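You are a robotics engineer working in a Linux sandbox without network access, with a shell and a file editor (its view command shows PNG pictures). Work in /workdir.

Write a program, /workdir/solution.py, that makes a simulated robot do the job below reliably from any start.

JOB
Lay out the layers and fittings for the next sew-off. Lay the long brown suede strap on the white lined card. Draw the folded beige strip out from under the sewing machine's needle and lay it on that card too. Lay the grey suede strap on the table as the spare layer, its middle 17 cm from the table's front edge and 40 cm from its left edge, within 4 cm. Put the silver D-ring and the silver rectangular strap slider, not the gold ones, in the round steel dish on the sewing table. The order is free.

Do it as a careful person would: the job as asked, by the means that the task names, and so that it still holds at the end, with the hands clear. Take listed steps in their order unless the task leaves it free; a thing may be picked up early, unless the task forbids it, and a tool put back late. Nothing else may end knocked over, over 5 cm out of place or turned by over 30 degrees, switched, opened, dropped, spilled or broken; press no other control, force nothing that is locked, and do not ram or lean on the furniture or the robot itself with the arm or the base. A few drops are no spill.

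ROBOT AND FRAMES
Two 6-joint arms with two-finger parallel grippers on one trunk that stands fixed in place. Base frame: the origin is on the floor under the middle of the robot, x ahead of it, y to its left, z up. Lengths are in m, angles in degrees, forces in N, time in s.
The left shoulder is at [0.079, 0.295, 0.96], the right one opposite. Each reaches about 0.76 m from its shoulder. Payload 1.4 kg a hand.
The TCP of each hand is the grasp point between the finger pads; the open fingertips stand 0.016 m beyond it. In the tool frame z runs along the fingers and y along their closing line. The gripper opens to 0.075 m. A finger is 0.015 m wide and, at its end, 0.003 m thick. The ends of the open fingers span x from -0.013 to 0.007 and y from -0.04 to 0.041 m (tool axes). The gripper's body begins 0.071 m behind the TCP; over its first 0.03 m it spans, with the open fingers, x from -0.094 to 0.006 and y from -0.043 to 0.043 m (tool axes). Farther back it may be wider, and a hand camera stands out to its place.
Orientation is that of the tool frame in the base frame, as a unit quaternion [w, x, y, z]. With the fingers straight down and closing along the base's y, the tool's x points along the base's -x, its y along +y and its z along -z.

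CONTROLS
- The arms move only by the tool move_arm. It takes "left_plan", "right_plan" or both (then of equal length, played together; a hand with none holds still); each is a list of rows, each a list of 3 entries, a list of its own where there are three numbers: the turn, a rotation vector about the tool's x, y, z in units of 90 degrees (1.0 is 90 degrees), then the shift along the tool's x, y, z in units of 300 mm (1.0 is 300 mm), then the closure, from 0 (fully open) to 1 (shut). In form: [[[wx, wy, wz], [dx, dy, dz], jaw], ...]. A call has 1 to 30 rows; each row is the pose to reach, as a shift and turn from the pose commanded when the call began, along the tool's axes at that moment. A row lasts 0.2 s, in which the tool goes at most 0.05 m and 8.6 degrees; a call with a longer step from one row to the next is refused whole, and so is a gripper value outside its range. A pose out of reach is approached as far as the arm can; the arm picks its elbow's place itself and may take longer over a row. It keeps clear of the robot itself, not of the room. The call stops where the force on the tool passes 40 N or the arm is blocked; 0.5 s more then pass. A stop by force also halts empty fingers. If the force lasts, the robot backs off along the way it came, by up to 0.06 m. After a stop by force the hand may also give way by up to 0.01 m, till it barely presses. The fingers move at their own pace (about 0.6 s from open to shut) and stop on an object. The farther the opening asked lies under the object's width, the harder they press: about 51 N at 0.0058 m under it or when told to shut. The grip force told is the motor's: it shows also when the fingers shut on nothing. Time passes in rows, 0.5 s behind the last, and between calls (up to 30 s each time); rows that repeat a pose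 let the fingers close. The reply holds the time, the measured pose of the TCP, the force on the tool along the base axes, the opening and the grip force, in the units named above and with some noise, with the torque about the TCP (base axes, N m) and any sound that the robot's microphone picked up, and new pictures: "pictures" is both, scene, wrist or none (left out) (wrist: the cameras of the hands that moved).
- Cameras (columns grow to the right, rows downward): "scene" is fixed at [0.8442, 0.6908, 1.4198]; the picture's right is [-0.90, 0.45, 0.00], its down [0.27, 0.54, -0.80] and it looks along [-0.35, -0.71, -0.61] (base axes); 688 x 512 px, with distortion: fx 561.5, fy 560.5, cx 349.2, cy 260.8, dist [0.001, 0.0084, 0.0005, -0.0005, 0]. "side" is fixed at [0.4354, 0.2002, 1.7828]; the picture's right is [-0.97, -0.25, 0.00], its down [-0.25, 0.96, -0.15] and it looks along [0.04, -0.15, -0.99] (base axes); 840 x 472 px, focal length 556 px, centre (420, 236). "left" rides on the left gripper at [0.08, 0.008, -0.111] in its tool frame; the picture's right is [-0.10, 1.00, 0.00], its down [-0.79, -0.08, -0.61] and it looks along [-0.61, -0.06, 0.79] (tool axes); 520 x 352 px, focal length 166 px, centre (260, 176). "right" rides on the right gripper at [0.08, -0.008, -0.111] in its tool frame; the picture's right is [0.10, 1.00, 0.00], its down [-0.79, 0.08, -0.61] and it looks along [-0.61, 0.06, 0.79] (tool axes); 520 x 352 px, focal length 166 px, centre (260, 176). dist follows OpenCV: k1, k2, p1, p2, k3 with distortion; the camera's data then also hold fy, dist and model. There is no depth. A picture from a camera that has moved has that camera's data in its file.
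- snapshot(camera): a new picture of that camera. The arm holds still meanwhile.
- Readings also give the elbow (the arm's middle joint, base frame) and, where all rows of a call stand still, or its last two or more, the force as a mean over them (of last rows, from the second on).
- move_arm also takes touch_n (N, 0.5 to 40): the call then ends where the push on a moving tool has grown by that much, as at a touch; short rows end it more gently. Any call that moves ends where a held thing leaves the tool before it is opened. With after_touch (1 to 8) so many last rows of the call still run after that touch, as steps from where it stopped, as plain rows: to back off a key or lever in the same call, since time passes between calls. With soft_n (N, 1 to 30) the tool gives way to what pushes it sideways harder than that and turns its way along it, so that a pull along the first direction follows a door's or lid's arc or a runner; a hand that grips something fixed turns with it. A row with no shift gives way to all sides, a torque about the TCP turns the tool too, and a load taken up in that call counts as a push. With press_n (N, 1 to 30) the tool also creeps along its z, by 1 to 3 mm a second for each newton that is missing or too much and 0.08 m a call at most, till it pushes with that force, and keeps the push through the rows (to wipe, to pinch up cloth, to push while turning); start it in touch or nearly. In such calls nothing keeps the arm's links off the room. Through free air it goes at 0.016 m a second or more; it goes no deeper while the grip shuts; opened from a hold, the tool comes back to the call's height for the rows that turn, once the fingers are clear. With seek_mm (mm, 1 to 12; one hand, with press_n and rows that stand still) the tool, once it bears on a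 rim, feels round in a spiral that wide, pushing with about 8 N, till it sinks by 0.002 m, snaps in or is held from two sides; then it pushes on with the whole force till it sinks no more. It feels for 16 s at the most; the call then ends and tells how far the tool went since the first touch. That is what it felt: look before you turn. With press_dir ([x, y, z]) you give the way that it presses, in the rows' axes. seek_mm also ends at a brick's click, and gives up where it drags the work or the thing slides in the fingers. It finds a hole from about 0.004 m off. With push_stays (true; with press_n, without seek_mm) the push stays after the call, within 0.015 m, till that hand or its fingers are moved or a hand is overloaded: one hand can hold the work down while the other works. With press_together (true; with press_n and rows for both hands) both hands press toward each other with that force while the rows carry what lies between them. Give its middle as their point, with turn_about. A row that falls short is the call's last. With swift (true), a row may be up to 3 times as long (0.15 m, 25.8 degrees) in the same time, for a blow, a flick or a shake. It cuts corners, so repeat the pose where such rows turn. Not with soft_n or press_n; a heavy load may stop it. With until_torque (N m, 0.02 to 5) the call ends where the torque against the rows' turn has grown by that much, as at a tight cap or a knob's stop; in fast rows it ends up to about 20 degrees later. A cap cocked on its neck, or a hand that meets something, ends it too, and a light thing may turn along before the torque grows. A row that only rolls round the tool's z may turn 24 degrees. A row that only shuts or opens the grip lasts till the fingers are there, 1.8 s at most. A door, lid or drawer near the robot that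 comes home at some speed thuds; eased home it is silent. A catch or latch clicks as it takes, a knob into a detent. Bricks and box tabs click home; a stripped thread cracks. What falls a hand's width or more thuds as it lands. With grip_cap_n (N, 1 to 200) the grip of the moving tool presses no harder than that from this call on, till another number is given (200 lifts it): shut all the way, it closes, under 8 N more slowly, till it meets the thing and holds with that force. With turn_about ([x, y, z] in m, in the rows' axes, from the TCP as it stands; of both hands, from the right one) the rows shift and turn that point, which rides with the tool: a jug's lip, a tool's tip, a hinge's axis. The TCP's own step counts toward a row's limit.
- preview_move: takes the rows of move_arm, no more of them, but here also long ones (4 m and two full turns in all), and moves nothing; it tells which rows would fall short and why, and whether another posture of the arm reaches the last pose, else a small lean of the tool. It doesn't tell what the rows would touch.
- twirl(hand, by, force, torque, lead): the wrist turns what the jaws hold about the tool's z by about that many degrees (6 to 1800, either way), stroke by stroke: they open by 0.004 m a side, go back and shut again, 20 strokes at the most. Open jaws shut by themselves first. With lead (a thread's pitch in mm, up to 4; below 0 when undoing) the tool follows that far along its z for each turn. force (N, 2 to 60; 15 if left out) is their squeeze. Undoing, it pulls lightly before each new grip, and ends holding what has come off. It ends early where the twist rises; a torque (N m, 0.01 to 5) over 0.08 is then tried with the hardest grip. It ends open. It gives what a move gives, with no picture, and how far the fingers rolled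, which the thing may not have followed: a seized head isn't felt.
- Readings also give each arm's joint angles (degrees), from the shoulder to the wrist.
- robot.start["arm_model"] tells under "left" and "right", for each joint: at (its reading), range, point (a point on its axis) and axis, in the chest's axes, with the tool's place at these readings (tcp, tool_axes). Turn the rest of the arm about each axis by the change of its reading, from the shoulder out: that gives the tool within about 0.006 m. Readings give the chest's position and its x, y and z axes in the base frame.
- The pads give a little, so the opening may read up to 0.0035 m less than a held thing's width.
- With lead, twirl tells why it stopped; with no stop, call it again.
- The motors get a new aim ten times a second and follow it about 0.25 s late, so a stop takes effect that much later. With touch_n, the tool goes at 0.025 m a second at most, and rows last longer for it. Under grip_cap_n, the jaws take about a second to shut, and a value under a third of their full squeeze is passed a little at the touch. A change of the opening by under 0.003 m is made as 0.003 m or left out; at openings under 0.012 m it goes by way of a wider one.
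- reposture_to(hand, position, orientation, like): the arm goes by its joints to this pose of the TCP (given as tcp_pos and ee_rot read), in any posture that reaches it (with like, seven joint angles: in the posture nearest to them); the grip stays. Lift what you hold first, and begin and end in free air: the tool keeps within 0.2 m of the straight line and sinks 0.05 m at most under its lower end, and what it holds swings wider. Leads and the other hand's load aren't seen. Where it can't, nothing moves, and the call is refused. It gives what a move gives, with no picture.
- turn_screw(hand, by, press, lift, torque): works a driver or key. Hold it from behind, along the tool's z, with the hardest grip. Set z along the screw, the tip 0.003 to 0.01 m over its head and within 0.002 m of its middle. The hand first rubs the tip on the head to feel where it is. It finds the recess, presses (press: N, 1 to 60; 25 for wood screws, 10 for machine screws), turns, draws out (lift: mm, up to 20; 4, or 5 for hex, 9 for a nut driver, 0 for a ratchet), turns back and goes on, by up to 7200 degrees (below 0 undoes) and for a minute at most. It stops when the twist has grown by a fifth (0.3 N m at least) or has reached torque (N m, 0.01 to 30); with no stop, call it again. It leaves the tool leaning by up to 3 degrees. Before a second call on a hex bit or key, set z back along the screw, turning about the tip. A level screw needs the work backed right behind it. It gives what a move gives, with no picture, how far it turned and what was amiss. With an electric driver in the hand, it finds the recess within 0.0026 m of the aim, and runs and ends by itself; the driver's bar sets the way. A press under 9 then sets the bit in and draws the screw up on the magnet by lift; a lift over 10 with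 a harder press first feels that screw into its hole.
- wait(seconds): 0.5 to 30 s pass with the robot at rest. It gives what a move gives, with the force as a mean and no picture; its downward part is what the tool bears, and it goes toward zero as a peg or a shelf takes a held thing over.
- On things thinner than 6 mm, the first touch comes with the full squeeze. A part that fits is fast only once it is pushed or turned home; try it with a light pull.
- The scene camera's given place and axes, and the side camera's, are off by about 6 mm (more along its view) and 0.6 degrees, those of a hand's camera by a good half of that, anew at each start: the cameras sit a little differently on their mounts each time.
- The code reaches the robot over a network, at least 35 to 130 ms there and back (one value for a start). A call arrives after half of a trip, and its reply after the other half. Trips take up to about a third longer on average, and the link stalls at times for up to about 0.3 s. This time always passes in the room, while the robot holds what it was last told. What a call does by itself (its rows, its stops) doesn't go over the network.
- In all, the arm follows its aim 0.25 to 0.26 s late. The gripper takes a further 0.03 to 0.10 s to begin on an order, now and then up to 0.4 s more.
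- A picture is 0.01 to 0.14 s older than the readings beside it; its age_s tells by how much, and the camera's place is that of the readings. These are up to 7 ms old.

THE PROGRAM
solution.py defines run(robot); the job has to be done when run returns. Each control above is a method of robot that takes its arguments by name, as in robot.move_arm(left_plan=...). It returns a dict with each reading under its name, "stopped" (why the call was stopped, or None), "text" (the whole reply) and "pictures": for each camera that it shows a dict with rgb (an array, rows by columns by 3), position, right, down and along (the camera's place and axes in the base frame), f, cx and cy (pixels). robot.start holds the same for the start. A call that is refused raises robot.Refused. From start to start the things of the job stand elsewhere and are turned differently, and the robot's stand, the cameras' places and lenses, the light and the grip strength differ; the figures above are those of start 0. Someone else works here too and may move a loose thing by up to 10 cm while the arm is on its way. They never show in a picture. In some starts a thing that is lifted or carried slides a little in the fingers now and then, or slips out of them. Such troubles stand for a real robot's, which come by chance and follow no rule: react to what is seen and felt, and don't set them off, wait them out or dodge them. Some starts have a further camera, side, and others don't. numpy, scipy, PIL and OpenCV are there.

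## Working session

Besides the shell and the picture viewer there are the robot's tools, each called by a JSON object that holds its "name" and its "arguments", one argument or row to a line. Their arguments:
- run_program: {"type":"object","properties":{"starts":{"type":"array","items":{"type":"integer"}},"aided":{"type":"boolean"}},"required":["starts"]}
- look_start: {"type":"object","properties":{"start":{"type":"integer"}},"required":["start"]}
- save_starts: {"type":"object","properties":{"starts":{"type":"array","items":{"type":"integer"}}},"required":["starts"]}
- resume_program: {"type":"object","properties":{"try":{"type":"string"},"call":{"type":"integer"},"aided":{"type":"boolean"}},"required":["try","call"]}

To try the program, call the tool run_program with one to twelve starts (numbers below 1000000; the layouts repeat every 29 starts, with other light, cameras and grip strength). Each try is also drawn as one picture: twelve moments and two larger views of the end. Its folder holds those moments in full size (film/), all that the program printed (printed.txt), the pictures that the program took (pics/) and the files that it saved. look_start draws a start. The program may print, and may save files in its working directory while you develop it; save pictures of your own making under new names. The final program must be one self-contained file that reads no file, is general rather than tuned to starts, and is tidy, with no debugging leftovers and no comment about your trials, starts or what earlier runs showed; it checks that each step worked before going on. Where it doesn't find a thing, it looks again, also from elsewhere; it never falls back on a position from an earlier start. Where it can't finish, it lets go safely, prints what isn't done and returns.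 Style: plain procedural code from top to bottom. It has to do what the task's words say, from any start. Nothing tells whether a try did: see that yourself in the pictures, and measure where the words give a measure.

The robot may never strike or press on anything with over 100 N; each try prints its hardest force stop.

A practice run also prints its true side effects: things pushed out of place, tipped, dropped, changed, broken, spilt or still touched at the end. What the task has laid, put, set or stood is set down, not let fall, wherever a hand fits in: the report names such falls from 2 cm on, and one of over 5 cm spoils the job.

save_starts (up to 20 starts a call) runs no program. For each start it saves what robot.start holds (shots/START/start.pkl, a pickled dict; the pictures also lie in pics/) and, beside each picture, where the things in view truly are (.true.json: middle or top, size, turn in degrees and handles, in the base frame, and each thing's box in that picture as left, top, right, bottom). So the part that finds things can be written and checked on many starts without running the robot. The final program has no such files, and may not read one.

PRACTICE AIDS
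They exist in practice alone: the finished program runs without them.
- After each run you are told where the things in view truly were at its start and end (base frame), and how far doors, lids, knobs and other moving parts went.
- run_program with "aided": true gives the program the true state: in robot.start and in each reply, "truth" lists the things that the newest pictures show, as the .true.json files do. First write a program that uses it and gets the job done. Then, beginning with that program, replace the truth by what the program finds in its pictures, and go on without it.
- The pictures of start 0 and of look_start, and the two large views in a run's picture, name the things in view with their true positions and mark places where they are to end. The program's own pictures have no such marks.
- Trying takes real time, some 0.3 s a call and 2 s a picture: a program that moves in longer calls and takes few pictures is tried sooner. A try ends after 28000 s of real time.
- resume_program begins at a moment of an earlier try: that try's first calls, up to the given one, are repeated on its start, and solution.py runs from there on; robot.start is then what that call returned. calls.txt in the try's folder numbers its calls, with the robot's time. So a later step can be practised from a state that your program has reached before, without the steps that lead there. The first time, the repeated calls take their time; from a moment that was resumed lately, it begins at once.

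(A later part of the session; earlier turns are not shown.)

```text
truly, parts that move: zigzag slider slides from 0 (shut) to 36 (open) mm: 0 at the start, 0 to 0 on the way, 0 at the end; thread tension dial turns from 0 (shut) to 240 (open) degrees: -0 at the start, -0 to -0 on the way, 0 at the end; slide plate slides from 0 (shut) to 50 (open) mm: 0 at the start, 0 to 0 on the way, 0 at the end; leather clip jaw turns from 0 (shut) to 28 (open) degrees: -0 at the start, -0 to -0 on the way, -0 at the end; needle bar slides from -24 (shut) to 10 (open) mm: -0 at the start, -0 to -0 on the way, -0 at the end; presser foot thumb screw turns from 0 (shut) to 90 (open) degrees: 0 at the start, 0 to 0 on the way, 0 at the end; presser foot slides from 0 (shut) to 12 (open) mm: 11.4 at the start, 11.4 to 11.7 on the way, 11.7 at the end; foot pressure knob turns from 0 (shut) to 180 (open) degrees: 90 at the start, 90 to 90 on the way, 90 at the end
All is laid out.

start 345: the program ran to its end; ended at 398 s after 249 calls; force stops 0; side effects: none; picture: runs/054_start345/film.png
truly, at the start (base frame, m): suede strap middle [0.5, 0.21, 0.761], its own corners [[0.424, 0.227, 0.763], [0.427, 0.182, 0.761], [0.576, 0.193, 0.761], [0.573, 0.238, 0.763]], 100% lying open; job card middle [0.561, 0.056, 0.76], turned 109.0 degrees; folded suede strip middle [0.752, -0.05, 0.83], its own corners [[0.807, -0.031, 0.859], [0.807, -0.069, 0.859], [0.805, -0.069, 0.861], [0.805, -0.032, 0.861]], 45% lying open; suede strap middle [0.481, 0.399, 0.761], its own corners [[0.408, 0.427, 0.763], [0.404, 0.382, 0.761], [0.553, 0.37, 0.761], [0.557, 0.415, 0.763]], 100% lying open; sewing table front top [0.46, -0.15, 0.76], turned -90.0 degrees;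 D-ring middle [0.393, -0.005, 0.762], turned 85.0 degrees; fittings dish middle [0.481, -0.255, 0.781], turned -35.0 degrees; strap slider middle [0.48, -0.112, 0.762], turned 102.0 degrees; zigzag slider middle [0.701, -0.15, 1.001], slid to 0.0 (shut 0.0, open 0.036); stitch length dial middle [0.702, -0.272, 0.972], turned to 200.0 degrees (shut 0.0, open 250.0); thread tension dial middle [0.71, -0.088, 0.926], turned to -0.0 degrees (shut 0.0, open 240.0); reverse button middle [0.705, -0.272, 0.917], slid to -0.0 (shut 0.0, open 0.007); doubled suede offcut middle [0.673, 0.225, 0.762], its own corners [[0.729, 0.252, 0.761], [0.733, 0.208, 0.761], [0.724, 0.209, 0.762], [0.719, 0.253, 0.762]], 55% lying open; drop feed knob middle [0.693, -0.255, 0.832], turned to 0.0 degrees (shut 0.0, open 90.0); power switch middle [0.705, -0.282, 0.882], slid to 0.02 (shut 0.0, open 0.02); doubled suede offcut middle [0.689, 0.149, 0.762], its own corners [[0.735, 0.198, 0.761], [0.754, 0.161, 0.761], [0.749, 0.155, 0.762], [0.73, 0.193, 0.762]], 55% lying open
truly, at the end (base frame, m): suede strap middle [0.583, 0.061, 0.767], its own corners [[0.59, 0.138, 0.763], [0.546, 0.129, 0.761], [0.578, -0.016, 0.764], [0.621, -0.006, 0.769]], 100% lying open; job card middle [0.564, 0.056, 0.76], turned 109.0 degrees; folded suede strip middle [0.551, 0.048, 0.772], its own corners [[0.58, 0.001, 0.804], [0.545, -0.01, 0.798], [0.545, -0.009, 0.799], [0.58, 0.003, 0.805]], 44% lying open; suede strap middle [0.497, 0.212, 0.765], its own corners [[0.424, 0.236, 0.762], [0.422, 0.191, 0.763], [0.571, 0.187, 0.768], [0.573, 0.232, 0.767]], 100% lying open; sewing table front top [0.46, -0.15, 0.76], turned -90.0 degrees; D-ring middle [0.471, -0.23, 0.776], turned 78.0 degrees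; fittings dish middle [0.481, -0.255, 0.781], turned -35.0 degrees; strap slider middle [0.479, -0.275, 0.776], turned 110.0 degrees
truly, parts that move: zigzag slider slides from 0 (shut) to 36 (open) mm: 0 at the start, 0 to 0 on the way, 0 at the end; stitch length dial turns from 0 (shut) to 250 (open) degrees: 200 at the start, 200 to 200 on the way, 200 at the end; thread tension dial turns from 0 (shut) to 240 (open) degrees: -0 at the start, -0 to -0 on the way, 0 at the end; reverse button slides from 0 (shut) to 7 (open) mm: -0 at the start, -0 to -0 on the way, -0 at the end; drop feed knob turns from 0 (shut) to 90 (open) degrees: 0 at the start, 0 to 0 on the way, 0 at the end; power switch slides from 0 (shut) to 20 (open) mm: 20 at the start, 20 to 20 on the way, 20 at the end; leather clip jaw turns from 0 (shut) to 28 (open) degrees: -0 at the start, -0 to -0 on the way, -0 at the end; slide plate slides from 0 (shut) to 50 (open) mm: 0 at the start, 0 to 0 on the way, 0 at the end
All is laid out.

start 346: the program ran to its end; ended at 361 s after 238 calls; force stops 0; side effects: none; picture: runs/054_start346/film.png
truly, at the start (base frame, m): suede strap middle [0.5, 0.21, 0.761], its own corners [[0.424, 0.227, 0.763], [0.427, 0.182, 0.761], [0.576, 0.193, 0.761], [0.573, 0.238, 0.763]], 100% lying open; job card middle [0.492, -0.056, 0.76], turned 146.0 degrees; folded suede strip middle [0.752, -0.05, 0.83], its own corners [[0.807, -0.031, 0.859], [0.807, -0.069, 0.859], [0.805, -0.069, 0.861], [0.805, -0.032, 0.861]], 45% lying open; suede strap middle [0.481, 0.399, 0.761], its own corners [[0.408, 0.427, 0.763], [0.404, 0.382, 0.761], [0.553, 0.37, 0.761], [0.557, 0.415, 0.763]], 100% lying open; sewing table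 front top [0.46, -0.15, 0.76], turned -90.0 degrees; D-ring middle [0.389, -0.16, 0.762], turned 153.0 degrees; fittings dish middle [0.452, -0.355, 0.781], turned -67.0 degrees; strap slider middle [0.532, -0.216, 0.762], turned 32.0 degrees; zigzag slider middle [0.701, -0.15, 1.001], slid to 0.0 (shut 0.0, open 0.036); stitch length dial middle [0.702, -0.272, 0.972], turned to 200.0 degrees (shut 0.0, open 250.0); thread tension dial middle [0.71, -0.088, 0.926], turned to -0.0 degrees (shut 0.0, open 240.0); reverse button middle [0.705, -0.272, 0.917], slid to -0.0 (shut 0.0, open 0.007); drop feed knob middle [0.693, -0.255, 0.832], turned to 0.0 degrees (shut 0.0, open 90.0); power switch middle [0.705, -0.282, 0.882], slid to 0.02 (shut 0.0, open 0.02)
truly, at the end (base frame, m): suede strap middle [0.487, -0.07, 0.767], its own corners [[0.436, -0.012, 0.762], [0.412, -0.05, 0.761], [0.539, -0.128, 0.766], [0.562, -0.089, 0.769]], 100% lying open; job card middle [0.494, -0.055, 0.76], turned 146.0 degrees; folded suede strip middle [0.504, -0.04, 0.776], its own corners [[0.567, -0.049, 0.789], [0.549, -0.081, 0.798], [0.548, -0.079, 0.808], [0.566, -0.047, 0.798]], 45% lying open; suede strap middle [0.495, 0.213, 0.764], its own corners [[0.422, 0.238, 0.764], [0.42, 0.193, 0.764], [0.569, 0.188, 0.765], [0.571, 0.233, 0.764]], 100% lying open; sewing table front top [0.46, -0.15, 0.76], turned -90.0 degrees; D-ring middle [0.452, -0.331, 0.776], turned 150.0 degrees; fittings dish middle [0.452, -0.355, 0.781], turned -67.0 degrees; strap slider middle [0.449, -0.377, 0.776], turned 29.0 degrees; stitch length dial middle [0.702, -0.272, 0.972], turned to 200.0 degrees (shut 0.0, open 250.0)
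truly, parts that move: zigzag slider slides from 0 (shut) to 36 (open) mm: 0 at the start, 0 to 0 on the way, 0 at the end; stitch length dial turns from 0 (shut) to 250 (open) degrees: 200 at the start, 200 to 200 on the way, 200 at the end; thread tension dial turns from 0 (shut) to 240 (open) degrees: -0 at the start, -0 to -0 on the way, 0 at the end; reverse button slides from 0 (shut) to 7 (open) mm: -0 at the start, -0 to -0 on the way, -0 at the end; drop feed knob turns from 0 (shut) to 90 (open) degrees: 0 at the start, 0 to 0 on the way, 0 at the end; power switch slides from 0 (shut) to 20 (open) mm: 20 at the start, 20 to 20 on the way, 20 at the end; leather clip jaw turns from 0 (shut) to 28 (open) degrees: -0 at the start, -0 to -0 on the way, -0 at the end; slide plate slides from 0 (shut) to 50 (open) mm: 0 at the start, 0 to 0 on the way, 0 at the end
All is laid out.

start 347: the program ran to its end; ended at 364 s after 246 calls; force stops 0; side effects: none; picture: runs/054_start347/film.png
truly, at the start (base frame, m): suede strap middle [0.5, 0.21, 0.761], its own corners [[0.424, 0.227, 0.763], [0.427, 0.182, 0.761], [0.576, 0.193, 0.761], [0.573, 0.238, 0.763]], 100% lying open; job card middle [0.463, -0.003, 0.76], turned 112.0 degrees; folded suede strip middle [0.752, -0.05, 0.83], its own corners [[0.807, -0.031, 0.859], [0.807, -0.069, 0.859], [0.805, -0.069, 0.861], [0.805, -0.032, 0.861]], 45% lying open; suede strap middle [0.481, 0.399, 0.761], its own corners [[0.408, 0.427, 0.763], [0.404, 0.382, 0.761], [0.553, 0.37, 0.761], [0.557, 0.415, 0.763]], 100% lying open; sewing table front top [0.46, -0.15, 0.76], turned -90.0 degrees; D-ring middle [0.393, -0.187, 0.762], turned -67.0 degrees; fittings dish middle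 [0.512, -0.313, 0.781], turned -146.0 degrees; strap slider middle [0.394, -0.116, 0.762], turned 167.0 degrees; zigzag slider middle [0.701, -0.15, 1.001], slid to 0.0 (shut 0.0, open 0.036); stitch length dial middle [0.702, -0.272, 0.972], turned to 200.0 degrees (shut 0.0, open 250.0); thread tension dial middle [0.71, -0.088, 0.926], turned to -0.0 degrees (shut 0.0, open 240.0); reverse button middle [0.705, -0.272, 0.917], slid to -0.0 (shut 0.0, open 0.007); doubled suede offcut middle [0.673, 0.225, 0.762], its own corners [[0.729, 0.252, 0.761], [0.733, 0.208, 0.761], [0.724, 0.209, 0.762], [0.719, 0.253, 0.762]], 55% lying open; drop feed knob middle [0.693, -0.255, 0.832], turned to 0.0 degrees (shut 0.0, open 90.0); doubled suede offcut middle [0.689, 0.149, 0.762], its own corners [[0.735, 0.198, 0.761], [0.754, 0.161, 0.761], [0.749, 0.155, 0.762], [0.73, 0.193, 0.762]], 55% lying open; power switch middle [0.705, -0.282, 0.882], slid to 0.02 (shut 0.0, open 0.02)
truly, at the end (base frame, m): suede strap middle [0.447, -0.004, 0.766], its own corners [[0.458, 0.073, 0.762], [0.413, 0.067, 0.761], [0.436, -0.081, 0.766], [0.48, -0.074, 0.769]], 100% lying open; job card middle [0.463, -0.004, 0.76], turned 111.0 degrees; folded suede strip middle [0.481, 0.004, 0.775], its own corners [[0.444, 0.055, 0.794], [0.479, 0.068, 0.787], [0.483, 0.067, 0.799], [0.449, 0.054, 0.805]], 47% lying open; suede strap middle [0.492, 0.221, 0.767], its own corners [[0.418, 0.243, 0.762], [0.418, 0.198, 0.761], [0.566, 0.199, 0.77], [0.566, 0.244, 0.769]], 98% lying open; sewing table front top [0.46, -0.15, 0.76], turned -90.0 degrees; D-ring middle [0.55, -0.22, 0.776], turned -61.0 degrees; fittings dish middle [0.553, -0.246, 0.781], turned -145.0 degrees; strap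 slider middle [0.552, -0.266, 0.776], turned -160.0 degrees
truly, parts that move: zigzag slider slides from 0 (shut) to 36 (open) mm: 0 at the start, 0 to 0 on the way, 0 at the end; stitch length dial turns from 0 (shut) to 250 (open) degrees: 200 at the start, 200 to 200 on the way, 200 at the end; thread tension dial turns from 0 (shut) to 240 (open) degrees: -0 at the start, -0 to -0 on the way, 0 at the end; reverse button slides from 0 (shut) to 7 (open) mm: -0 at the start, -0 to -0 on the way, -0 at the end; drop feed knob turns from 0 (shut) to 90 (open) degrees: 0 at the start, 0 to 0 on the way, 0 at the end; power switch slides from 0 (shut) to 20 (open) mm: 20 at the start, 20 to 20 on the way, 20 at the end; leather clip jaw turns from 0 (shut) to 28 (open) degrees: -0 at the start, -0 to -0 on the way, -0 at the end; slide plate slides from 0 (shut) to 50 (open) mm: 0 at the start, 0 to 0 on the way, 0 at the end
All is laid out.

start 348: the program ran to its end; ended at 379 s after 255 calls; force stops 0; side effects: none; picture: runs/054_start348/film.png
truly, at the start (base frame, m): suede strap middle [0.5, 0.21, 0.761], its own corners [[0.424, 0.227, 0.763], [0.427, 0.182, 0.761], [0.576, 0.193, 0.761], [0.573, 0.238, 0.763]], 100% lying open; job card middle [0.551, 0.086, 0.76], turned -1.0 degrees; folded suede strip middle [0.752, -0.05, 0.83], its own corners [[0.807, -0.031, 0.859], [0.807, -0.069, 0.859], [0.805, -0.069, 0.861], [0.805, -0.032, 0.861]], 45% lying open; suede strap middle [0.481, 0.399, 0.761], its own corners [[0.408, 0.427, 0.763], [0.404, 0.382, 0.761], [0.553, 0.37, 0.761], [0.557, 0.415, 0.763]], 100% lying open; sewing table front top [0.46, -0.15, 0.76], turned -90.0 degrees; D-ring middle [0.381,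 -0.021, 0.762], turned 131.0 degrees; fittings dish middle [0.466, -0.144, 0.781], turned 1.0 degrees; strap slider middle [0.467, 0.015, 0.762], turned 148.0 degrees; zigzag slider middle [0.701, -0.15, 1.001], slid to 0.0 (shut 0.0, open 0.036); thread tension dial middle [0.71, -0.088, 0.926], turned to -0.0 degrees (shut 0.0, open 240.0); stitch length dial middle [0.702, -0.272, 0.972], turned to 200.0 degrees (shut 0.0, open 250.0); reverse button middle [0.705, -0.272, 0.917], slid to -0.0 (shut 0.0, open 0.007); drop feed knob middle [0.693, -0.255, 0.832], turned to 0.0 degrees (shut 0.0, open 90.0); power switch middle [0.705, -0.282, 0.882], slid to 0.02 (shut 0.0, open 0.02)
truly, at the end (base frame, m): suede strap middle [0.553, 0.069, 0.766], its own corners [[0.48, 0.095, 0.761], [0.478, 0.05, 0.761], [0.627, 0.045, 0.766], [0.628, 0.09, 0.769]], 100% lying open; job card middle [0.552, 0.085, 0.76], turned -1.0 degrees; folded suede strip middle [0.55, 0.103, 0.771], its own corners [[0.605, 0.123, 0.798], [0.604, 0.086, 0.803], [0.603, 0.087, 0.804], [0.604, 0.124, 0.798]], 44% lying open; suede strap middle [0.499, 0.214, 0.764], its own corners [[0.424, 0.235, 0.764], [0.425, 0.19, 0.764], [0.574, 0.193, 0.764], [0.573, 0.238, 0.764]], 100% lying open; sewing table front top [0.46, -0.15, 0.76], turned -90.0 degrees; D-ring middle [0.464, -0.121, 0.776], turned 130.0 degrees; fittings dish middle [0.466, -0.144, 0.781], turned 1.0 degrees; strap slider middle [0.462, -0.166, 0.776], turned 150.0 degrees; stitch length dial middle [0.702, -0.272, 0.972], turned to 200.0 degrees (shut 0.0, open 250.0)
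truly, parts that move: zigzag slider slides from 0 (shut) to 36 (open) mm: 0 at the start, 0 to 0 on the way, 0 at the end; thread tension dial turns from 0 (shut) to 240 (open) degrees: -0 at the start, -0 to -0 on the way, 0 at the end; stitch length dial turns from 0 (shut) to 250 (open) degrees: 200 at the start, 200 to 200 on the way, 200 at the end; reverse button slides from 0 (shut) to 7 (open) mm: -0 at the start, -0 to -0 on the way, -0 at the end; drop feed knob turns from 0 (shut) to 90 (open) degrees: 0 at the start, 0 to 0 on the way, 0 at the end; power switch slides from 0 (shut) to 20 (open) mm: 20 at the start, 20 to 20 on the way, 20 at the end; leather clip jaw turns from 0 (shut) to 28 (open) degrees: -0 at the start, -0 to -0 on the way, -0 at the end; slide plate slides from 0 (shut) to 50 (open) mm: 0 at the start, 0 to 0 on the way, 0 at the end
All is laid out.

start 349: the program ran to its end; ended at 348 s after 241 calls; force stops 0; side effects: none; picture: runs/054_start349/film.png
truly, at the start (base frame, m): suede strap middle [0.5, 0.21, 0.761], its own corners [[0.424, 0.227, 0.763], [0.427, 0.182, 0.761], [0.576, 0.193, 0.761], [0.573, 0.238, 0.763]], 100% lying open; job card middle [0.461, 0.071, 0.76], turned -52.0 degrees; folded suede strip middle [0.752, -0.05, 0.83], its own corners [[0.807, -0.031, 0.859], [0.807, -0.069, 0.859], [0.805, -0.069, 0.861], [0.805, -0.032, 0.861]], 45% lying open; suede strap middle [0.481, 0.399, 0.761], its own corners [[0.408, 0.427, 0.763], [0.404, 0.382, 0.761], [0.553, 0.37, 0.761], [0.557, 0.415, 0.763]], 100% lying open; sewing table front top [0.46, -0.15, 0.76], turned -90.0 degrees; D-ring middle [0.507, -0.076, 0.762], turned -89.0 degrees; fittings dish middle [0.531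, -0.426, 0.781], turned -161.0 degrees; strap slider middle [0.556, -0.268, 0.762], turned -37.0 degrees; zigzag slider middle [0.701, -0.15, 1.001], slid to 0.0 (shut 0.0, open 0.036); stitch length dial middle [0.702, -0.272, 0.972], turned to 200.0 degrees (shut 0.0, open 250.0); reverse button middle [0.705, -0.272, 0.917], slid to -0.0 (shut 0.0, open 0.007); thread tension dial middle [0.71, -0.088, 0.926], turned to -0.0 degrees (shut 0.0, open 240.0)
truly, at the end (base frame, m): suede strap middle [0.446, 0.057, 0.767], its own corners [[0.404, 0.122, 0.763], [0.375, 0.087, 0.761], [0.489, -0.008, 0.766], [0.518, 0.027, 0.768]], 100% lying open; job card middle [0.463, 0.07, 0.76], turned -52.0 degrees; folded suede strip middle [0.477, 0.079, 0.773], its own corners [[0.529, 0.052, 0.799], [0.5, 0.029, 0.807], [0.501, 0.032, 0.807], [0.53, 0.054, 0.799]], 44% lying open; suede strap middle [0.493, 0.216, 0.767], its own corners [[0.42, 0.24, 0.762], [0.419, 0.195, 0.761], [0.567, 0.193, 0.769], [0.568, 0.238, 0.769]], 98% lying open; sewing table front top [0.46, -0.15, 0.76], turned -90.0 degrees; D-ring middle [0.528, -0.4, 0.776], turned -101.0 degrees; fittings dish middle [0.531, -0.426, 0.781], turned -161.0 degrees; strap slider middle [0.528, -0.444, 0.776], turned -40.0 degrees; stitch length dial middle [0.702, -0.272, 0.972], turned to 200.0 degrees (shut 0.0, open 250.0)
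truly, parts that move: zigzag slider slides from 0 (shut) to 36 (open) mm: 0 at the start, 0 to 0 on the way, 0 at the end; stitch length dial turns from 0 (shut) to 250 (open) degrees: 200 at the start, 200 to 200 on the way, 200 at the end; reverse button slides from 0 (shut) to 7 (open) mm: -0 at the start, -0 to -0 on the way, -0 at the end; thread tension dial turns from 0 (shut) to 240 (open) degrees: -0 at the start, -0 to -0 on the way, 0 at the end; leather clip jaw turns from 0 (shut) to 28 (open) degrees: -0 at the start, -0 to -0 on the way, -0 at the end; slide plate slides from 0 (shut) to 50 (open) mm: 0 at the start, 0 to 0 on the way, 0 at the end; presser foot slides from 0 (shut) to 12 (open) mm: 11.4 at the start, 11.4 to 11.7 on the way, 11.7 at the end; foot pressure knob turns from 0 (shut) to 180 (open) degrees: 90 at the start, 90 to 90 on the way, 90 at the end
All is laid out.
```

```bash
cd /workdir/runs; for r in 054_start339 054_start341; do echo == $r; grep -n -B7 -A12 "STOP" $r/say.txt | cut -c1-170; done; grep -h "rides" 054_*/say.txt | awk '{print $3,$4,$5}' | tr '\n' ';'; cat ../dev/trf.py
```

```text
== 054_start339
20-38   find right D-ring (array([ 0.322, -0.1  ,  1.045]), 0.91)
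21-38 pinch D-ring right cost 0.0 tilt 5 offset -0.000
22-47 touch [0.0004 0.0001 0.0022] 2 0.018
23-49 gap 0.0301 52.8 [-0.0011 -0.0009  0.0023]
24-51   find scene dish (array([ 0.434, -0.356, -0.159]), np.float64(0.92))
25-51 lay cost 0.0 tilt 5 heading 330
26-54   find right dish (array([ 0.434, -0.356, -0.159]), np.float64(0.92))
27:62 STOP stopped in row 1 (right hand): the held thing left the tool; the commanded pose is now the measured one
28-62 SHORT []
29:64 STOP stopped (right hand): the held thing left the tool; the commanded pose is now the measured one
30-64 PRINT Mishap: the right hand was stopped (stopped in row 1 (right hand): the held thing left the tool; the commanded pose is now the measured one).
31-71   find right dish (array([ 0.434, -0.356, -0.159]), np.float64(0.95))
32-71   in dish D-ring (array([ 0.429, -0.331,  1.071]), 0.71)
33-71 ===== strap slider
34-71 pinch strap slider right cost 0.1 tilt 14 offset -0.000
35-75   find right strap slider (array([ 0.528, -0.1  ,  1.045]), 0.61)
36-75 pinch strap slider right cost 0.1 tilt 14 offset -0.000
37-83 touch [0.0024 0.0011 0.0012] 1 0.014
38-85 gap 0.0348 53.5 [0.0029 0.0014 0.0012]
39-87   find scene dish (array([ 0.253, -0.234, -0.081]), np.float64(0.33))
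40-87 lay cost 0.0 tilt 14 heading 330
41-90   find right dish (array([ 0.434, -0.356, -0.159]), np.float64(0.9))
== 054_start341
17-35 {'card': array([0.534, 0.065, 1.348]), 'brown strap': array([0.493, 0.2  , 0.064]), 'grey strap': array([ 0.476,  0.389, -0.083]), 'D-ring': array([ 0.402, -0.021, 
18-35 ===== D-ring
19-35 pinch D-ring right cost 0.2 tilt 5 offset -0.000
20-38   find right D-ring (array([ 0.402, -0.017,  1.116]), 0.93)
21-38 pinch D-ring right cost 0.0 tilt 5 offset -0.000
22-46 touch [-0.001  -0.0011  0.0011] 1 0.014
23-48 gap 0.0301 56.6 [-0.0003 -0.0012  0.001 ]
24:49 STOP stopped in row 4 (right hand): the held thing left the tool; the commanded pose is now the measured one
25-49 SHORT []
26-51 PRINT Mishap: the right hand was stopped (stopped in row 4 (right hand): the held thing left the tool; the commanded pose is now the measured one).
27-58   find right D-ring (array([ 0.4  , -0.021,  1.064]), 0.97)
28-61   find right D-ring (array([ 0.399, -0.019,  1.169]), 0.95)
29-64   find right D-ring (array([ 0.4  , -0.021,  1.143]), 0.87)
30-64 ===== D-ring
31-64 pinch D-ring right cost 0.6 tilt 5 offset -0.000
32-67   find right D-ring (array([ 0.398, -0.019,  1.143]), 0.9)
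33-67 pinch D-ring right cost 0.6 tilt 5 offset -0.000
34-75 touch [0.0003 0.0004 0.0011] 1 0.014
35-77 gap 0.0299 57.3 [0.0009 0.0009 0.0015]
36-79   find scene dish (array([ 0.476, -0.413,  0.122]), 0.94)
[0.12 0.86] 6990;[0.18 0.54] 7393;[0.23 0.7 ];[0.13 0.92] 7383;[0.23 0.56] 7375;[-0.09 0.77] 5740;[0.14 0.81] 7366;[0.08 0.53] 7420;[-0.11 0.74] 5800;[0.58 0.88] 7231;[0.17 0.5 ];[0.03 0.65] 5725;[0.19 0.86] 7326;[0.15 0.36] 7290;[0.05 0.59] 5698;[0.21 0.9 ];[0.22 0.53] 7323;[0.13 0.67] 5717;[0.15 0.91] 7382;[0.18 0.66] 7369;[-0.02 0.66] 5768;[0.17 0.81] 7067;[0.17 0.47] 7386;[0.12 0.55] 5809;[0.17 0.91] 7361;[0.12 0.67] 7382;[0.13 0.69] 5719;[0.14 0.71] 7242;[0.09 0.28] 7319;[-0.2 0.73] 6620;[0.14 0.92] 7359;[0.13 0.53] 7326;[0. 0.6] 5764;[0.27 0.72] 7263;[0.14 0.43] 7314;[0.01 0.66] 5659;# trf.py RUN lo hi NAME.. : truth and tip per call
from t_see import *
run=glob.glob('/workdir/runs/'+sys.argv[1]+'*')[0]; L=pickle.load(open(run+'/log.pkl','rb')); W=None; h='left'
np.set_printoptions(suppress=True,linewidth=200)
for i,(n,k,r,snap) in enumerate(L):
    if snap: W=snap
    if n=='move_arm': h='left' if 'left_plan' in k else 'right'
    if int(sys.argv[2])<=i<=int(sys.argv[3]) and 'left_tcp_pos' in r:
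        W['reading']=r; tip,tool=pose_of(W,h); f=lambda p:((np.array(p)-[0,0,0.76])*1000).round().astype(int)
        print(i,n[:4],h[0],'t%.0f'%r['time_s'],'tip',f(tip),'y',tool[:,1].round(2),'gap',r[h+'_finger_gap'],'F',np.round(r[h+'_force']).astype(int),*[(t['name'][:6],*f(t['centre']).tolist(),t.get('yaw')) for t in r.get('truth') or [] if any(a in t['name'] for a in sys.argv[4:])], r.get('sound') or '')
```

```bash
cd /workdir/dev && python3 final.py && cmp ../solution.py final_053.py && echo same
```

```text
1470 lines; longest 129 ; over 130: 0 ; triple blanks 0
same
```

{"name": "run_program", "arguments": {
  "starts": [350,351,352,353,354,355,356,357,358,359,360,361]
}}

```text
start 350: the program ran to its end; ended at 372 s after 244 calls; force stops 0; side effects: none; picture: runs/055_start350/film.png
truly, at the start (base frame, m): suede strap middle [0.55, 0.21, 0.761], its own corners [[0.474, 0.227, 0.763], [0.477, 0.182, 0.761], [0.626, 0.193, 0.761], [0.623, 0.238, 0.763]], 100% lying open; job card middle [0.621, 0.034, 0.76], turned -164.0 degrees; folded suede strip middle [0.802, -0.05, 0.83], its own corners [[0.857, -0.031, 0.859], [0.857, -0.069, 0.859], [0.855, -0.069, 0.861], [0.855, -0.032, 0.861]], 45% lying open; suede strap middle [0.531, 0.399, 0.761], its own corners [[0.458, 0.427, 0.763], [0.454, 0.382, 0.761], [0.603, 0.37, 0.761], [0.607, 0.415, 0.763]], 100% lying open; sewing table front top [0.51, -0.15, 0.76], turned -90.0 degrees; D-ring middle [0.41, -0.103, 0.762], turned -141.0 degrees; fittings dish middle [0.506, -0.243, 0.781], turned -89.0 degrees; strap slider middle [0.486, 0.089, 0.762], turned 118.0 degrees
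truly, at the end (base frame, m): suede strap middle [0.619, 0.005, 0.767], its own corners [[0.543, -0.01, 0.77], [0.564, -0.05, 0.767], [0.695, 0.021, 0.761], [0.673, 0.06, 0.764]], 100% lying open; job card middle [0.62, 0.035, 0.76], turned -165.0 degrees; folded suede strip middle [0.611, 0.045, 0.773], its own corners [[0.656, 0.083, 0.797], [0.666, 0.048, 0.804], [0.665, 0.045, 0.807], [0.656, 0.08, 0.8]], 44% lying open; suede strap middle [0.544, 0.212, 0.764], its own corners [[0.469, 0.232, 0.762], [0.47, 0.187, 0.762], [0.619, 0.192, 0.765], [0.618, 0.237, 0.766]], 100% lying open; sewing table front top [0.51, -0.15, 0.76], turned -90.0 degrees; D-ring middle [0.505, -0.222, 0.776], turned -142.0 degrees; fittings dish middle [0.506, -0.243, 0.781], turned -89.0 degrees; strap slider middle [0.504, -0.263, 0.776], turned 129.0 degrees
truly, parts that move: leather clip jaw turns from 0 (shut) to 28 (open) degrees: -0 at the start, -0 to -0 on the way, -0 at the end; slide plate slides from 0 (shut) to 50 (open) mm: 0 at the start, 0 to 0 on the way, 0 at the end; thread tension dial turns from 0 (shut) to 240 (open) degrees: -0 at the start, -0 to -0 on the way, 0 at the end; presser foot thumb screw turns from 0 (shut) to 90 (open) degrees: 0 at the start, 0 to 0 on the way, 0 at the end; presser foot slides from 0 (shut) to 12 (open) mm: 11.4 at the start, 11.4 to 11.7 on the way, 11.7 at the end; zigzag slider slides from 0 (shut) to 36 (open) mm: 0 at the start, 0 to 0 on the way, 0 at the end; foot pressure knob turns from 0 (shut) to 180 (open) degrees: 90 at the start, 90 to 90 on the way, 90 at the end; needle bar slides from -24 (shut) to 10 (open) mm: -0 at the start, -0 to -0 on the way, -0 at the end
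All is laid out.

start 351: the program ran to its end; ended at 376 s after 241 calls; force stops 0; side effects: none; picture: runs/055_start351/film.png
truly, at the start (base frame, m): suede strap middle [0.45, 0.21, 0.761], its own corners [[0.374, 0.227, 0.763], [0.377, 0.182, 0.761], [0.526, 0.193, 0.761], [0.523, 0.238, 0.763]], 100% lying open; job card middle [0.425, -0.006, 0.76], turned -53.0 degrees; folded suede strip middle [0.702, -0.05, 0.83], its own corners [[0.757, -0.031, 0.859], [0.757, -0.069, 0.859], [0.755, -0.069, 0.861], [0.755, -0.032, 0.861]], 45% lying open; suede strap middle [0.431, 0.399, 0.761], its own corners [[0.358, 0.427, 0.763], [0.354, 0.382, 0.761], [0.503, 0.37, 0.761], [0.507, 0.415, 0.763]], 100% lying open; sewing table front top [0.41, -0.15, 0.76], turned -90.0 degrees; D-ring middle [0.344, -0.162, 0.762], turned -164.0 degrees; fittings dish middle [0.488, -0.346, 0.781], turned 83.0 degrees; strap slider middle [0.429, -0.225, 0.762], turned -70.0 degrees; zigzag slider middle [0.651, -0.15, 1.001], slid to 0.0 (shut 0.0, open 0.036); thread tension dial middle [0.66, -0.088, 0.926], turned to -0.0 degrees (shut 0.0, open 240.0); stitch length dial middle [0.652, -0.272, 0.972], turned to 200.0 degrees (shut 0.0, open 250.0); reverse button middle [0.655, -0.272, 0.917], slid to -0.0 (shut 0.0, open 0.007); drop feed knob middle [0.643, -0.255, 0.832], turned to 0.0 degrees (shut 0.0, open 90.0); power switch middle [0.655, -0.282, 0.882], slid to 0.02 (shut 0.0, open 0.02); bobbin winder latch middle [0.679, -0.274, 1.051], slid to 0.0 (shut 0.0, open 0.008); sewing machine middle [0.705, -0.154, 0.925], turned -90.0 degrees
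truly, at the end (base frame, m): suede strap middle [0.412, -0.018, 0.767], its own corners [[0.401, 0.059, 0.761], [0.361, 0.04, 0.761], [0.424, -0.094, 0.768], [0.464, -0.075, 0.771]], 100% lying open; job card middle [0.424, -0.006, 0.76], turned -53.0 degrees; folded suede strip middle [0.444, 0.003, 0.773], its own corners [[0.396, 0.043, 0.793], [0.426, 0.064, 0.787], [0.428, 0.065, 0.789], [0.398, 0.045, 0.795]], 47% lying open; suede strap middle [0.45, 0.213, 0.767], its own corners [[0.375, 0.234, 0.761], [0.377, 0.189, 0.761], [0.525, 0.192, 0.771], [0.524, 0.237, 0.77]], 98% lying open; sewing table front top [0.41, -0.15, 0.76], turned -90.0 degrees; D-ring middle [0.49, -0.328, 0.776], turned -169.0 degrees; fittings dish middle [0.488, -0.346, 0.781], turned 83.0 degrees; strap slider middle [0.489, -0.369, 0.776], turned -69.0 degrees; stitch length dial middle [0.652, -0.272, 0.972], turned to 200.0 degrees (shut 0.0, open 250.0); reverse button middle [0.655, -0.272, 0.917], slid to -0.0 (shut 0.0, open 0.007); suede brush middle [0.6, -0.65, 0.776], turned -10.0 degrees; speed pedal middle [0.658, -0.51, 0.793], turned to -0.0 degrees (shut 0.0, open 10.0); hand wheel middle [0.7, -0.343, 0.99], turned to -0.1 degrees (shut 0.0, open 360.0); power switch middle [0.655, -0.282, 0.882], slid to 0.02 (shut 0.0, open 0.02); bobbin winder latch middle [0.679, -0.274, 1.051], slid to 0.0 (shut 0.0, open 0.008); foot control middle [0.66, -0.51, 0.771], turned -90.0 degrees
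truly, parts that move: zigzag slider slides from 0 (shut) to 36 (open) mm: 0 at the start, 0 to 0 on the way, 0 at the end; thread tension dial turns from 0 (shut) to 240 (open) degrees: -0 at the start, -0 to -0 on the way, 0 at the end; stitch length dial turns from 0 (shut) to 250 (open) degrees: 200 at the start, 200 to 200 on the way, 200 at the end; reverse button slides from 0 (shut) to 7 (open) mm: -0 at the start, -0 to -0 on the way, -0 at the end; drop feed knob turns from 0 (shut) to 90 (open) degrees: 0 at the start, 0 to 0 on the way, 0 at the end; power switch slides from 0 (shut) to 20 (open) mm: 20 at the start, 20 to 20 on the way, 20 at the end; bobbin winder latch slides from 0 (shut) to 8 (open) mm: 0 at the start, 0 to 0 on the way, 0 at the end; hand wheel turns from 0 (shut) to 360 (open) degrees: -0 at the start, -0.1 to -0 on the way, -0.1 at the end
All is laid out.

start 352: the program ran to its end; ended at 367 s after 238 calls; force stops 0; side effects: none; picture: runs/055_start352/film.png
truly, at the start (base frame, m): suede strap middle [0.55, 0.26, 0.761], its own corners [[0.474, 0.277, 0.763], [0.477, 0.232, 0.761], [0.626, 0.243, 0.761], [0.623, 0.288, 0.763]], 100% lying open; job card middle [0.605, 0.054, 0.76], turned 111.0 degrees; folded suede strip middle [0.802, 0.0, 0.83], its own corners [[0.857, 0.019, 0.859], [0.857, -0.019, 0.859], [0.855, -0.019, 0.861], [0.855, 0.018, 0.861]], 45% lying open; suede strap middle [0.531, 0.449, 0.761], its own corners [[0.458, 0.477, 0.763], [0.454, 0.432, 0.761], [0.603, 0.42, 0.761], [0.607, 0.465, 0.763]], 100% lying open; sewing table front top [0.51, -0.1, 0.76], turned -90.0 degrees; D-ring middle [0.395, -0.188, 0.762], turned -82.0 degrees; fittings dish middle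 [0.582, -0.149, 0.781], turned -3.0 degrees; strap slider middle [0.51, -0.043, 0.762], turned 164.0 degrees
truly, at the end (base frame, m): suede strap middle [0.619, 0.062, 0.767], its own corners [[0.612, 0.139, 0.766], [0.57, 0.123, 0.761], [0.628, -0.015, 0.764], [0.669, 0.003, 0.769]], 100% lying open; job card middle [0.606, 0.052, 0.76], turned 111.0 degrees; folded suede strip middle [0.592, 0.05, 0.773], its own corners [[0.624, 0.005, 0.807], [0.59, -0.01, 0.798], [0.586, -0.009, 0.797], [0.619, 0.004, 0.807]], 46% lying open; suede strap middle [0.546, 0.26, 0.765], its own corners [[0.473, 0.284, 0.762], [0.471, 0.24, 0.762], [0.62, 0.234, 0.769], [0.622, 0.279, 0.768]], 100% lying open; sewing table front top [0.51, -0.1, 0.76], turned -90.0 degrees; D-ring middle [0.584, -0.126, 0.776], turned -84.0 degrees; fittings dish middle [0.582, -0.149, 0.781], turned -3.0 degrees; strap slider middle [0.584, -0.169, 0.776], turned 161.0 degrees
truly, parts that move: slide plate slides from 0 (shut) to 50 (open) mm: 0 at the start, 0 to 0 on the way, 0 at the end; leather clip jaw turns from 0 (shut) to 28 (open) degrees: -0 at the start, -0 to -0 on the way, -0 at the end; thread tension dial turns from 0 (shut) to 240 (open) degrees: -0 at the start, -0 to -0 on the way, 0 at the end; presser foot thumb screw turns from 0 (shut) to 90 (open) degrees: 0 at the start, 0 to 0 on the way, 0 at the end; presser foot slides from 0 (shut) to 12 (open) mm: 11.4 at the start, 11.4 to 11.7 on the way, 11.7 at the end; zigzag slider slides from 0 (shut) to 36 (open) mm: 0 at the start, 0 to 0 on the way, 0 at the end; foot pressure knob turns from 0 (shut) to 180 (open) degrees: 90 at the start, 90 to 90 on the way, 90 at the end; drop feed knob turns from 0 (shut) to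 90 (open) degrees: 0 at the start, 0 to 0 on the way, 0 at the end
All is laid out.

start 353: the program ran to its end; ended at 350 s after 241 calls; force stops 0; side effects: none; picture: runs/055_start353/film.png
truly, at the start (base frame, m): suede strap middle [0.5, 0.16, 0.761], its own corners [[0.424, 0.177, 0.763], [0.427, 0.132, 0.761], [0.576, 0.143, 0.761], [0.573, 0.188, 0.763]], 100% lying open; job card middle [0.423, -0.004, 0.76], turned -26.0 degrees; folded suede strip middle [0.752, -0.1, 0.83], its own corners [[0.807, -0.081, 0.859], [0.807, -0.119, 0.859], [0.805, -0.119, 0.861], [0.805, -0.082, 0.861]], 45% lying open; suede strap middle [0.481, 0.349, 0.761], its own corners [[0.408, 0.377, 0.763], [0.404, 0.332, 0.761], [0.553, 0.32, 0.761], [0.557, 0.365, 0.763]], 100% lying open; sewing table front top [0.46, -0.2, 0.76], turned -90.0 degrees; D-ring middle [0.363, -0.288, 0.762], turned 147.0 degrees; fittings dish middle [0.49, -0.307, 0.781], turned -156.0 degrees; strap slider middle [0.466, -0.13, 0.762], turned 25.0 degrees; zigzag slider middle [0.701, -0.2, 1.001], slid to 0.0 (shut 0.0, open 0.036); thread tension dial middle [0.71, -0.138, 0.926], turned to -0.0 degrees (shut 0.0, open 240.0); doubled suede offcut middle [0.673, 0.175, 0.762], its own corners [[0.729, 0.202, 0.761], [0.733, 0.158, 0.761], [0.724, 0.159, 0.762], [0.719, 0.203, 0.762]], 55% lying open; stitch length dial middle [0.702, -0.322, 0.972], turned to 200.0 degrees (shut 0.0, open 250.0); doubled suede offcut middle [0.689, 0.099, 0.762], its own corners [[0.735, 0.148, 0.761], [0.754, 0.111, 0.761], [0.749, 0.105, 0.762], [0.73, 0.143, 0.762]], 55% lying open; reverse button middle [0.705, -0.322, 0.917], slid to -0.0 (shut 0.0, open 0.007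)
truly, at the end (base frame, m): suede strap middle [0.417, -0.022, 0.766], its own corners [[0.355, 0.025, 0.763], [0.34, -0.017, 0.761], [0.48, -0.068, 0.764], [0.495, -0.026, 0.768]], 100% lying open; job card middle [0.427, -0.003, 0.76], turned -27.0 degrees; folded suede strip middle [0.432, 0.008, 0.773], its own corners [[0.49, 0.006, 0.799], [0.474, -0.027, 0.806], [0.474, -0.025, 0.806], [0.49, 0.008, 0.799]], 44% lying open; suede strap middle [0.499, 0.159, 0.765], its own corners [[0.424, 0.18, 0.762], [0.425, 0.135, 0.761], [0.574, 0.137, 0.769], [0.573, 0.182, 0.768]], 100% lying open; sewing table front top [0.46, -0.2, 0.76], turned -90.0 degrees; D-ring middle [0.489, -0.285, 0.776], turned 150.0 degrees; fittings dish middle [0.49, -0.307, 0.781], turned -156.0 degrees; strap slider middle [0.488, -0.329, 0.776], turned 30.0 degrees; stitch length dial middle [0.702, -0.322, 0.972], turned to 200.0 degrees (shut 0.0, open 250.0); reverse button middle [0.705, -0.322, 0.917], slid to -0.0 (shut 0.0, open 0.007); power switch middle [0.705, -0.332, 0.882], slid to 0.02 (shut 0.0, open 0.02)
truly, parts that move: zigzag slider slides from 0 (shut) to 36 (open) mm: 0 at the start, 0 to 0 on the way, 0 at the end; thread tension dial turns from 0 (shut) to 240 (open) degrees: -0 at the start, -0 to -0 on the way, 0 at the end; stitch length dial turns from 0 (shut) to 250 (open) degrees: 200 at the start, 200 to 200 on the way, 200 at the end; reverse button slides from 0 (shut) to 7 (open) mm: -0 at the start, -0 to -0 on the way, -0 at the end; power switch slides from 0 (shut) to 20 (open) mm: 20 at the start, 20 to 20 on the way, 20 at the end; leather clip jaw turns from 0 (shut) to 28 (open) degrees: -0 at the start, -0 to -0 on the way, -0 at the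 end; slide plate slides from 0 (shut) to 50 (open) mm: 0 at the start, 0 to 0 on the way, 0 at the end; needle bar slides from -24 (shut) to 10 (open) mm: -0 at the start, -0 to -0 on the way, -0 at the end
All is laid out.

start 354: the program ran to its end; ended at 360 s after 249 calls; force stops 0; side effects: none; picture: runs/055_start354/film.png
truly, at the start (base frame, m): suede strap middle [0.5, 0.21, 0.761], its own corners [[0.424, 0.227, 0.763], [0.427, 0.182, 0.761], [0.576, 0.193, 0.761], [0.573, 0.238, 0.763]], 100% lying open; job card middle [0.519, 0.113, 0.76], turned 152.0 degrees; folded suede strip middle [0.752, -0.05, 0.83], its own corners [[0.807, -0.031, 0.859], [0.807, -0.069, 0.859], [0.805, -0.069, 0.861], [0.805, -0.032, 0.861]], 45% lying open; suede strap middle [0.481, 0.399, 0.761], its own corners [[0.408, 0.427, 0.763], [0.404, 0.382, 0.761], [0.553, 0.37, 0.761], [0.557, 0.415, 0.763]], 100% lying open; sewing table front top [0.46, -0.15, 0.76], turned -90.0 degrees; D-ring middle [0.366, 0.043, 0.762], turned 4.0 degrees; fittings dish middle [0.412, -0.192, 0.781], turned 70.0 degrees; strap slider middle [0.508, 0.003, 0.762], turned -147.0 degrees; zigzag slider middle [0.701, -0.15, 1.001], slid to 0.0 (shut 0.0, open 0.036); thread tension dial middle [0.71, -0.088, 0.926], turned to -0.0 degrees (shut 0.0, open 240.0); stitch length dial middle [0.702, -0.272, 0.972], turned to 200.0 degrees (shut 0.0, open 250.0); reverse button middle [0.705, -0.272, 0.917], slid to -0.0 (shut 0.0, open 0.007); drop feed knob middle [0.693, -0.255, 0.832], turned to 0.0 degrees (shut 0.0, open 90.0); bobbin winder latch middle [0.729, -0.274, 1.051], slid to 0.0 (shut 0.0, open 0.008)
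truly, at the end (base frame, m): suede strap middle [0.514, 0.101, 0.767], its own corners [[0.462, 0.158, 0.762], [0.439, 0.12, 0.761], [0.566, 0.044, 0.767], [0.589, 0.08, 0.768]], 99% lying open; job card middle [0.519, 0.113, 0.76], turned 152.0 degrees; folded suede strip middle [0.539, 0.124, 0.777], its own corners [[0.601, 0.118, 0.793], [0.585, 0.085, 0.799], [0.583, 0.091, 0.816], [0.6, 0.123, 0.806]], 46% lying open; suede strap middle [0.496, 0.211, 0.764], its own corners [[0.421, 0.231, 0.763], [0.422, 0.186, 0.763], [0.571, 0.19, 0.766], [0.57, 0.234, 0.765]], 100% lying open; sewing table front top [0.46, -0.15, 0.76], turned -90.0 degrees; D-ring middle [0.416, -0.168, 0.776], turned -10.0 degrees; fittings dish middle [0.412, -0.192, 0.781], turned 70.0 degrees; strap slider middle [0.418, -0.21, 0.776], turned -151.0 degrees; stitch length dial middle [0.702, -0.272, 0.972], turned to 200.0 degrees (shut 0.0, open 250.0)
truly, parts that move: zigzag slider slides from 0 (shut) to 36 (open) mm: 0 at the start, 0 to 0 on the way, 0 at the end; thread tension dial turns from 0 (shut) to 240 (open) degrees: -0 at the start, -0 to -0 on the way, 0 at the end; stitch length dial turns from 0 (shut) to 250 (open) degrees: 200 at the start, 200 to 200 on the way, 200 at the end; reverse button slides from 0 (shut) to 7 (open) mm: -0 at the start, -0 to -0 on the way, -0 at the end; drop feed knob turns from 0 (shut) to 90 (open) degrees: 0 at the start, 0 to 0 on the way, 0 at the end; bobbin winder latch slides from 0 (shut) to 8 (open) mm: 0 at the start, 0 to 0 on the way, 0 at the end; leather clip jaw turns from 0 (shut) to 28 (open) degrees: -0 at the start, -0 to -0 on the way, -0 at the end; slide plate slides from 0 (shut) to 50 (open) mm: 0 at the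 start, 0 to 0 on the way, 0 at the end
All is laid out.

start 355: the program ran to its end; ended at 622 s after 372 calls; force stops 0; side effects: none; picture: runs/055_start355/film.png
truly, at the start (base frame, m): suede strap middle [0.17, 0.467, 0.761], its own corners [[0.104, 0.425, 0.763], [0.138, 0.396, 0.761], [0.236, 0.509, 0.761], [0.201, 0.538, 0.763]], 100% lying open; job card middle [0.26, 0.304, 0.76], turned -73.0 degrees; folded suede strip middle [0.532, 0.462, 0.83], its own corners [[0.557, 0.514, 0.859], [0.584, 0.487, 0.859], [0.583, 0.485, 0.861], [0.556, 0.512, 0.861]], 45% lying open; suede strap middle [0.022, 0.587, 0.761], its own corners [[-0.049, 0.555, 0.763], [-0.02, 0.521, 0.761], [0.094, 0.618, 0.761], [0.065, 0.652, 0.763]], 100% lying open; sewing table front top [0.396, 0.184, 0.76], turned -45.0 degrees; D-ring middle [0.303, 0.142, 0.762], turned -114.0 degrees; fittings dish middle [0.468, 0.028, 0.781], turned 30.0 degrees; strap slider middle [0.398, 0.258, 0.762], turned -62.0 degrees; thread tension dial middle [0.529, 0.405, 0.926], turned to -0.0 degrees (shut 0.0, open 240.0); zigzag slider middle [0.566, 0.354, 1.001], slid to 0.0 (shut 0.0, open 0.036); foot pressure knob middle [0.535, 0.466, 1.054], turned to 90.0 degrees (shut 0.0, open 180.0); needle bar middle [0.531, 0.458, 0.884], slid to -0.0 (shut -0.024, open 0.01); presser foot middle [0.535, 0.467, 0.863], slid to 0.0114 (shut 0.0, open 0.012); presser foot thumb screw middle [0.53, 0.477, 0.86], turned to 0.0 degrees (shut 0.0, open 90.0); slide plate middle [0.498, 0.49, 0.821], slid to 0.0 (shut 0.0, open 0.05); doubled suede offcut middle [0.346, 0.557, 0.762], its own corners [[0.344, 0.624, 0.761], [0.384, 0.612, 0.761], [0.385, 0.604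, 0.762], [0.345, 0.617, 0.762]], 55% lying open
truly, at the end (base frame, m): suede strap middle [0.295, 0.301, 0.768], its own corners [[0.291, 0.378, 0.761], [0.249, 0.364, 0.761], [0.3, 0.224, 0.767], [0.341, 0.239, 0.772]], 96% lying open; job card middle [0.294, 0.291, 0.76], turned -70.0 degrees; folded suede strip middle [0.257, 0.288, 0.771], its own corners [[0.289, 0.238, 0.797], [0.253, 0.228, 0.795], [0.251, 0.229, 0.795], [0.287, 0.239, 0.798]], 45% lying open; suede strap middle [0.165, 0.463, 0.765], its own corners [[0.097, 0.425, 0.762], [0.129, 0.394, 0.761], [0.232, 0.501, 0.767], [0.2, 0.532, 0.768]], 100% lying open; sewing table front top [0.396, 0.184, 0.76], turned -45.0 degrees; D-ring middle [0.443, 0.041, 0.776], turned -151.0 degrees; fittings dish middle [0.468, 0.028, 0.781], turned 30.0 degrees; strap slider middle [0.475, 0.008, 0.776], turned -31.0 degrees; foot pressure knob middle [0.535, 0.466, 1.054], turned to 90.0 degrees (shut 0.0, open 180.0); thread tension dial middle [0.529, 0.405, 0.926], turned to 0.0 degrees (shut 0.0, open 240.0); needle bar middle [0.531, 0.458, 0.884], slid to -0.0 (shut -0.024, open 0.01); doubled suede offcut middle [0.346, 0.557, 0.762], its own corners [[0.344, 0.624, 0.761], [0.384, 0.612, 0.761], [0.385, 0.604, 0.762], [0.345, 0.617, 0.762]], 55% lying open; slide plate middle [0.498, 0.49, 0.821], slid to 0.0 (shut 0.0, open 0.05); presser foot thumb screw middle [0.53, 0.477, 0.86], turned to 0.0 degrees (shut 0.0, open 90.0); presser foot middle [0.535, 0.467, 0.863], slid to 0.0117 (shut 0.0, open 0.012); doubled suede offcut middle [0.282, 0.6, 0.762], its own corners [[0.301, 0.658, 0.761], [0.336, 0.63, 0.761], [0.329, 0.624, 0.762], [0.294, 0.652, 0.762]], 55% lying open
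truly, parts that move: thread tension dial turns from 0 (shut) to 240 (open) degrees: -0 at the start, -0 to -0 on the way, 0 at the end; zigzag slider slides from 0 (shut) to 36 (open) mm: 0 at the start, 0 to 0 on the way, 0 at the end; foot pressure knob turns from 0 (shut) to 180 (open) degrees: 90 at the start, 90 to 90 on the way, 90 at the end; needle bar slides from -24 (shut) to 10 (open) mm: -0 at the start, -0 to -0 on the way, -0 at the end; presser foot slides from 0 (shut) to 12 (open) mm: 11.4 at the start, 11.4 to 11.7 on the way, 11.7 at the end; presser foot thumb screw turns from 0 (shut) to 90 (open) degrees: 0 at the start, 0 to 0 on the way, 0 at the end; slide plate slides from 0 (shut) to 50 (open) mm: 0 at the start, 0 to 0 on the way, 0 at the end; stitch length dial turns from 0 (shut) to 250 (open) degrees: 200 at the start, 200 to 200 on the way, 200 at the end
Not done: beige strip.

start 356: the program ran to its end; ended at 386 s after 248 calls; force stops 0; side effects: none; picture: runs/055_start356/film.png
truly, at the start (base frame, m): suede strap middle [0.5, 0.16, 0.761], its own corners [[0.424, 0.177, 0.763], [0.427, 0.132, 0.761], [0.576, 0.143, 0.761], [0.573, 0.188, 0.763]], 100% lying open; job card middle [0.418, 0.04, 0.76], turned 133.0 degrees; folded suede strip middle [0.752, -0.1, 0.83], its own corners [[0.807, -0.081, 0.859], [0.807, -0.119, 0.859], [0.805, -0.119, 0.861], [0.805, -0.082, 0.861]], 45% lying open; suede strap middle [0.481, 0.349, 0.761], its own corners [[0.408, 0.377, 0.763], [0.404, 0.332, 0.761], [0.553, 0.32, 0.761], [0.557, 0.365, 0.763]], 100% lying open; sewing table front top [0.46, -0.2, 0.76], turned -90.0 degrees; D-ring middle [0.453, -0.147, 0.762], turned 56.0 degrees;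 fittings dish middle [0.511, -0.283, 0.781], turned -12.0 degrees; strap slider middle [0.548, -0.067, 0.762], turned 87.0 degrees; zigzag slider middle [0.701, -0.2, 1.001], slid to 0.0 (shut 0.0, open 0.036); thread tension dial middle [0.71, -0.138, 0.926], turned to -0.0 degrees (shut 0.0, open 240.0); stitch length dial middle [0.702, -0.322, 0.972], turned to 200.0 degrees (shut 0.0, open 250.0); reverse button middle [0.705, -0.322, 0.917], slid to -0.0 (shut 0.0, open 0.007)
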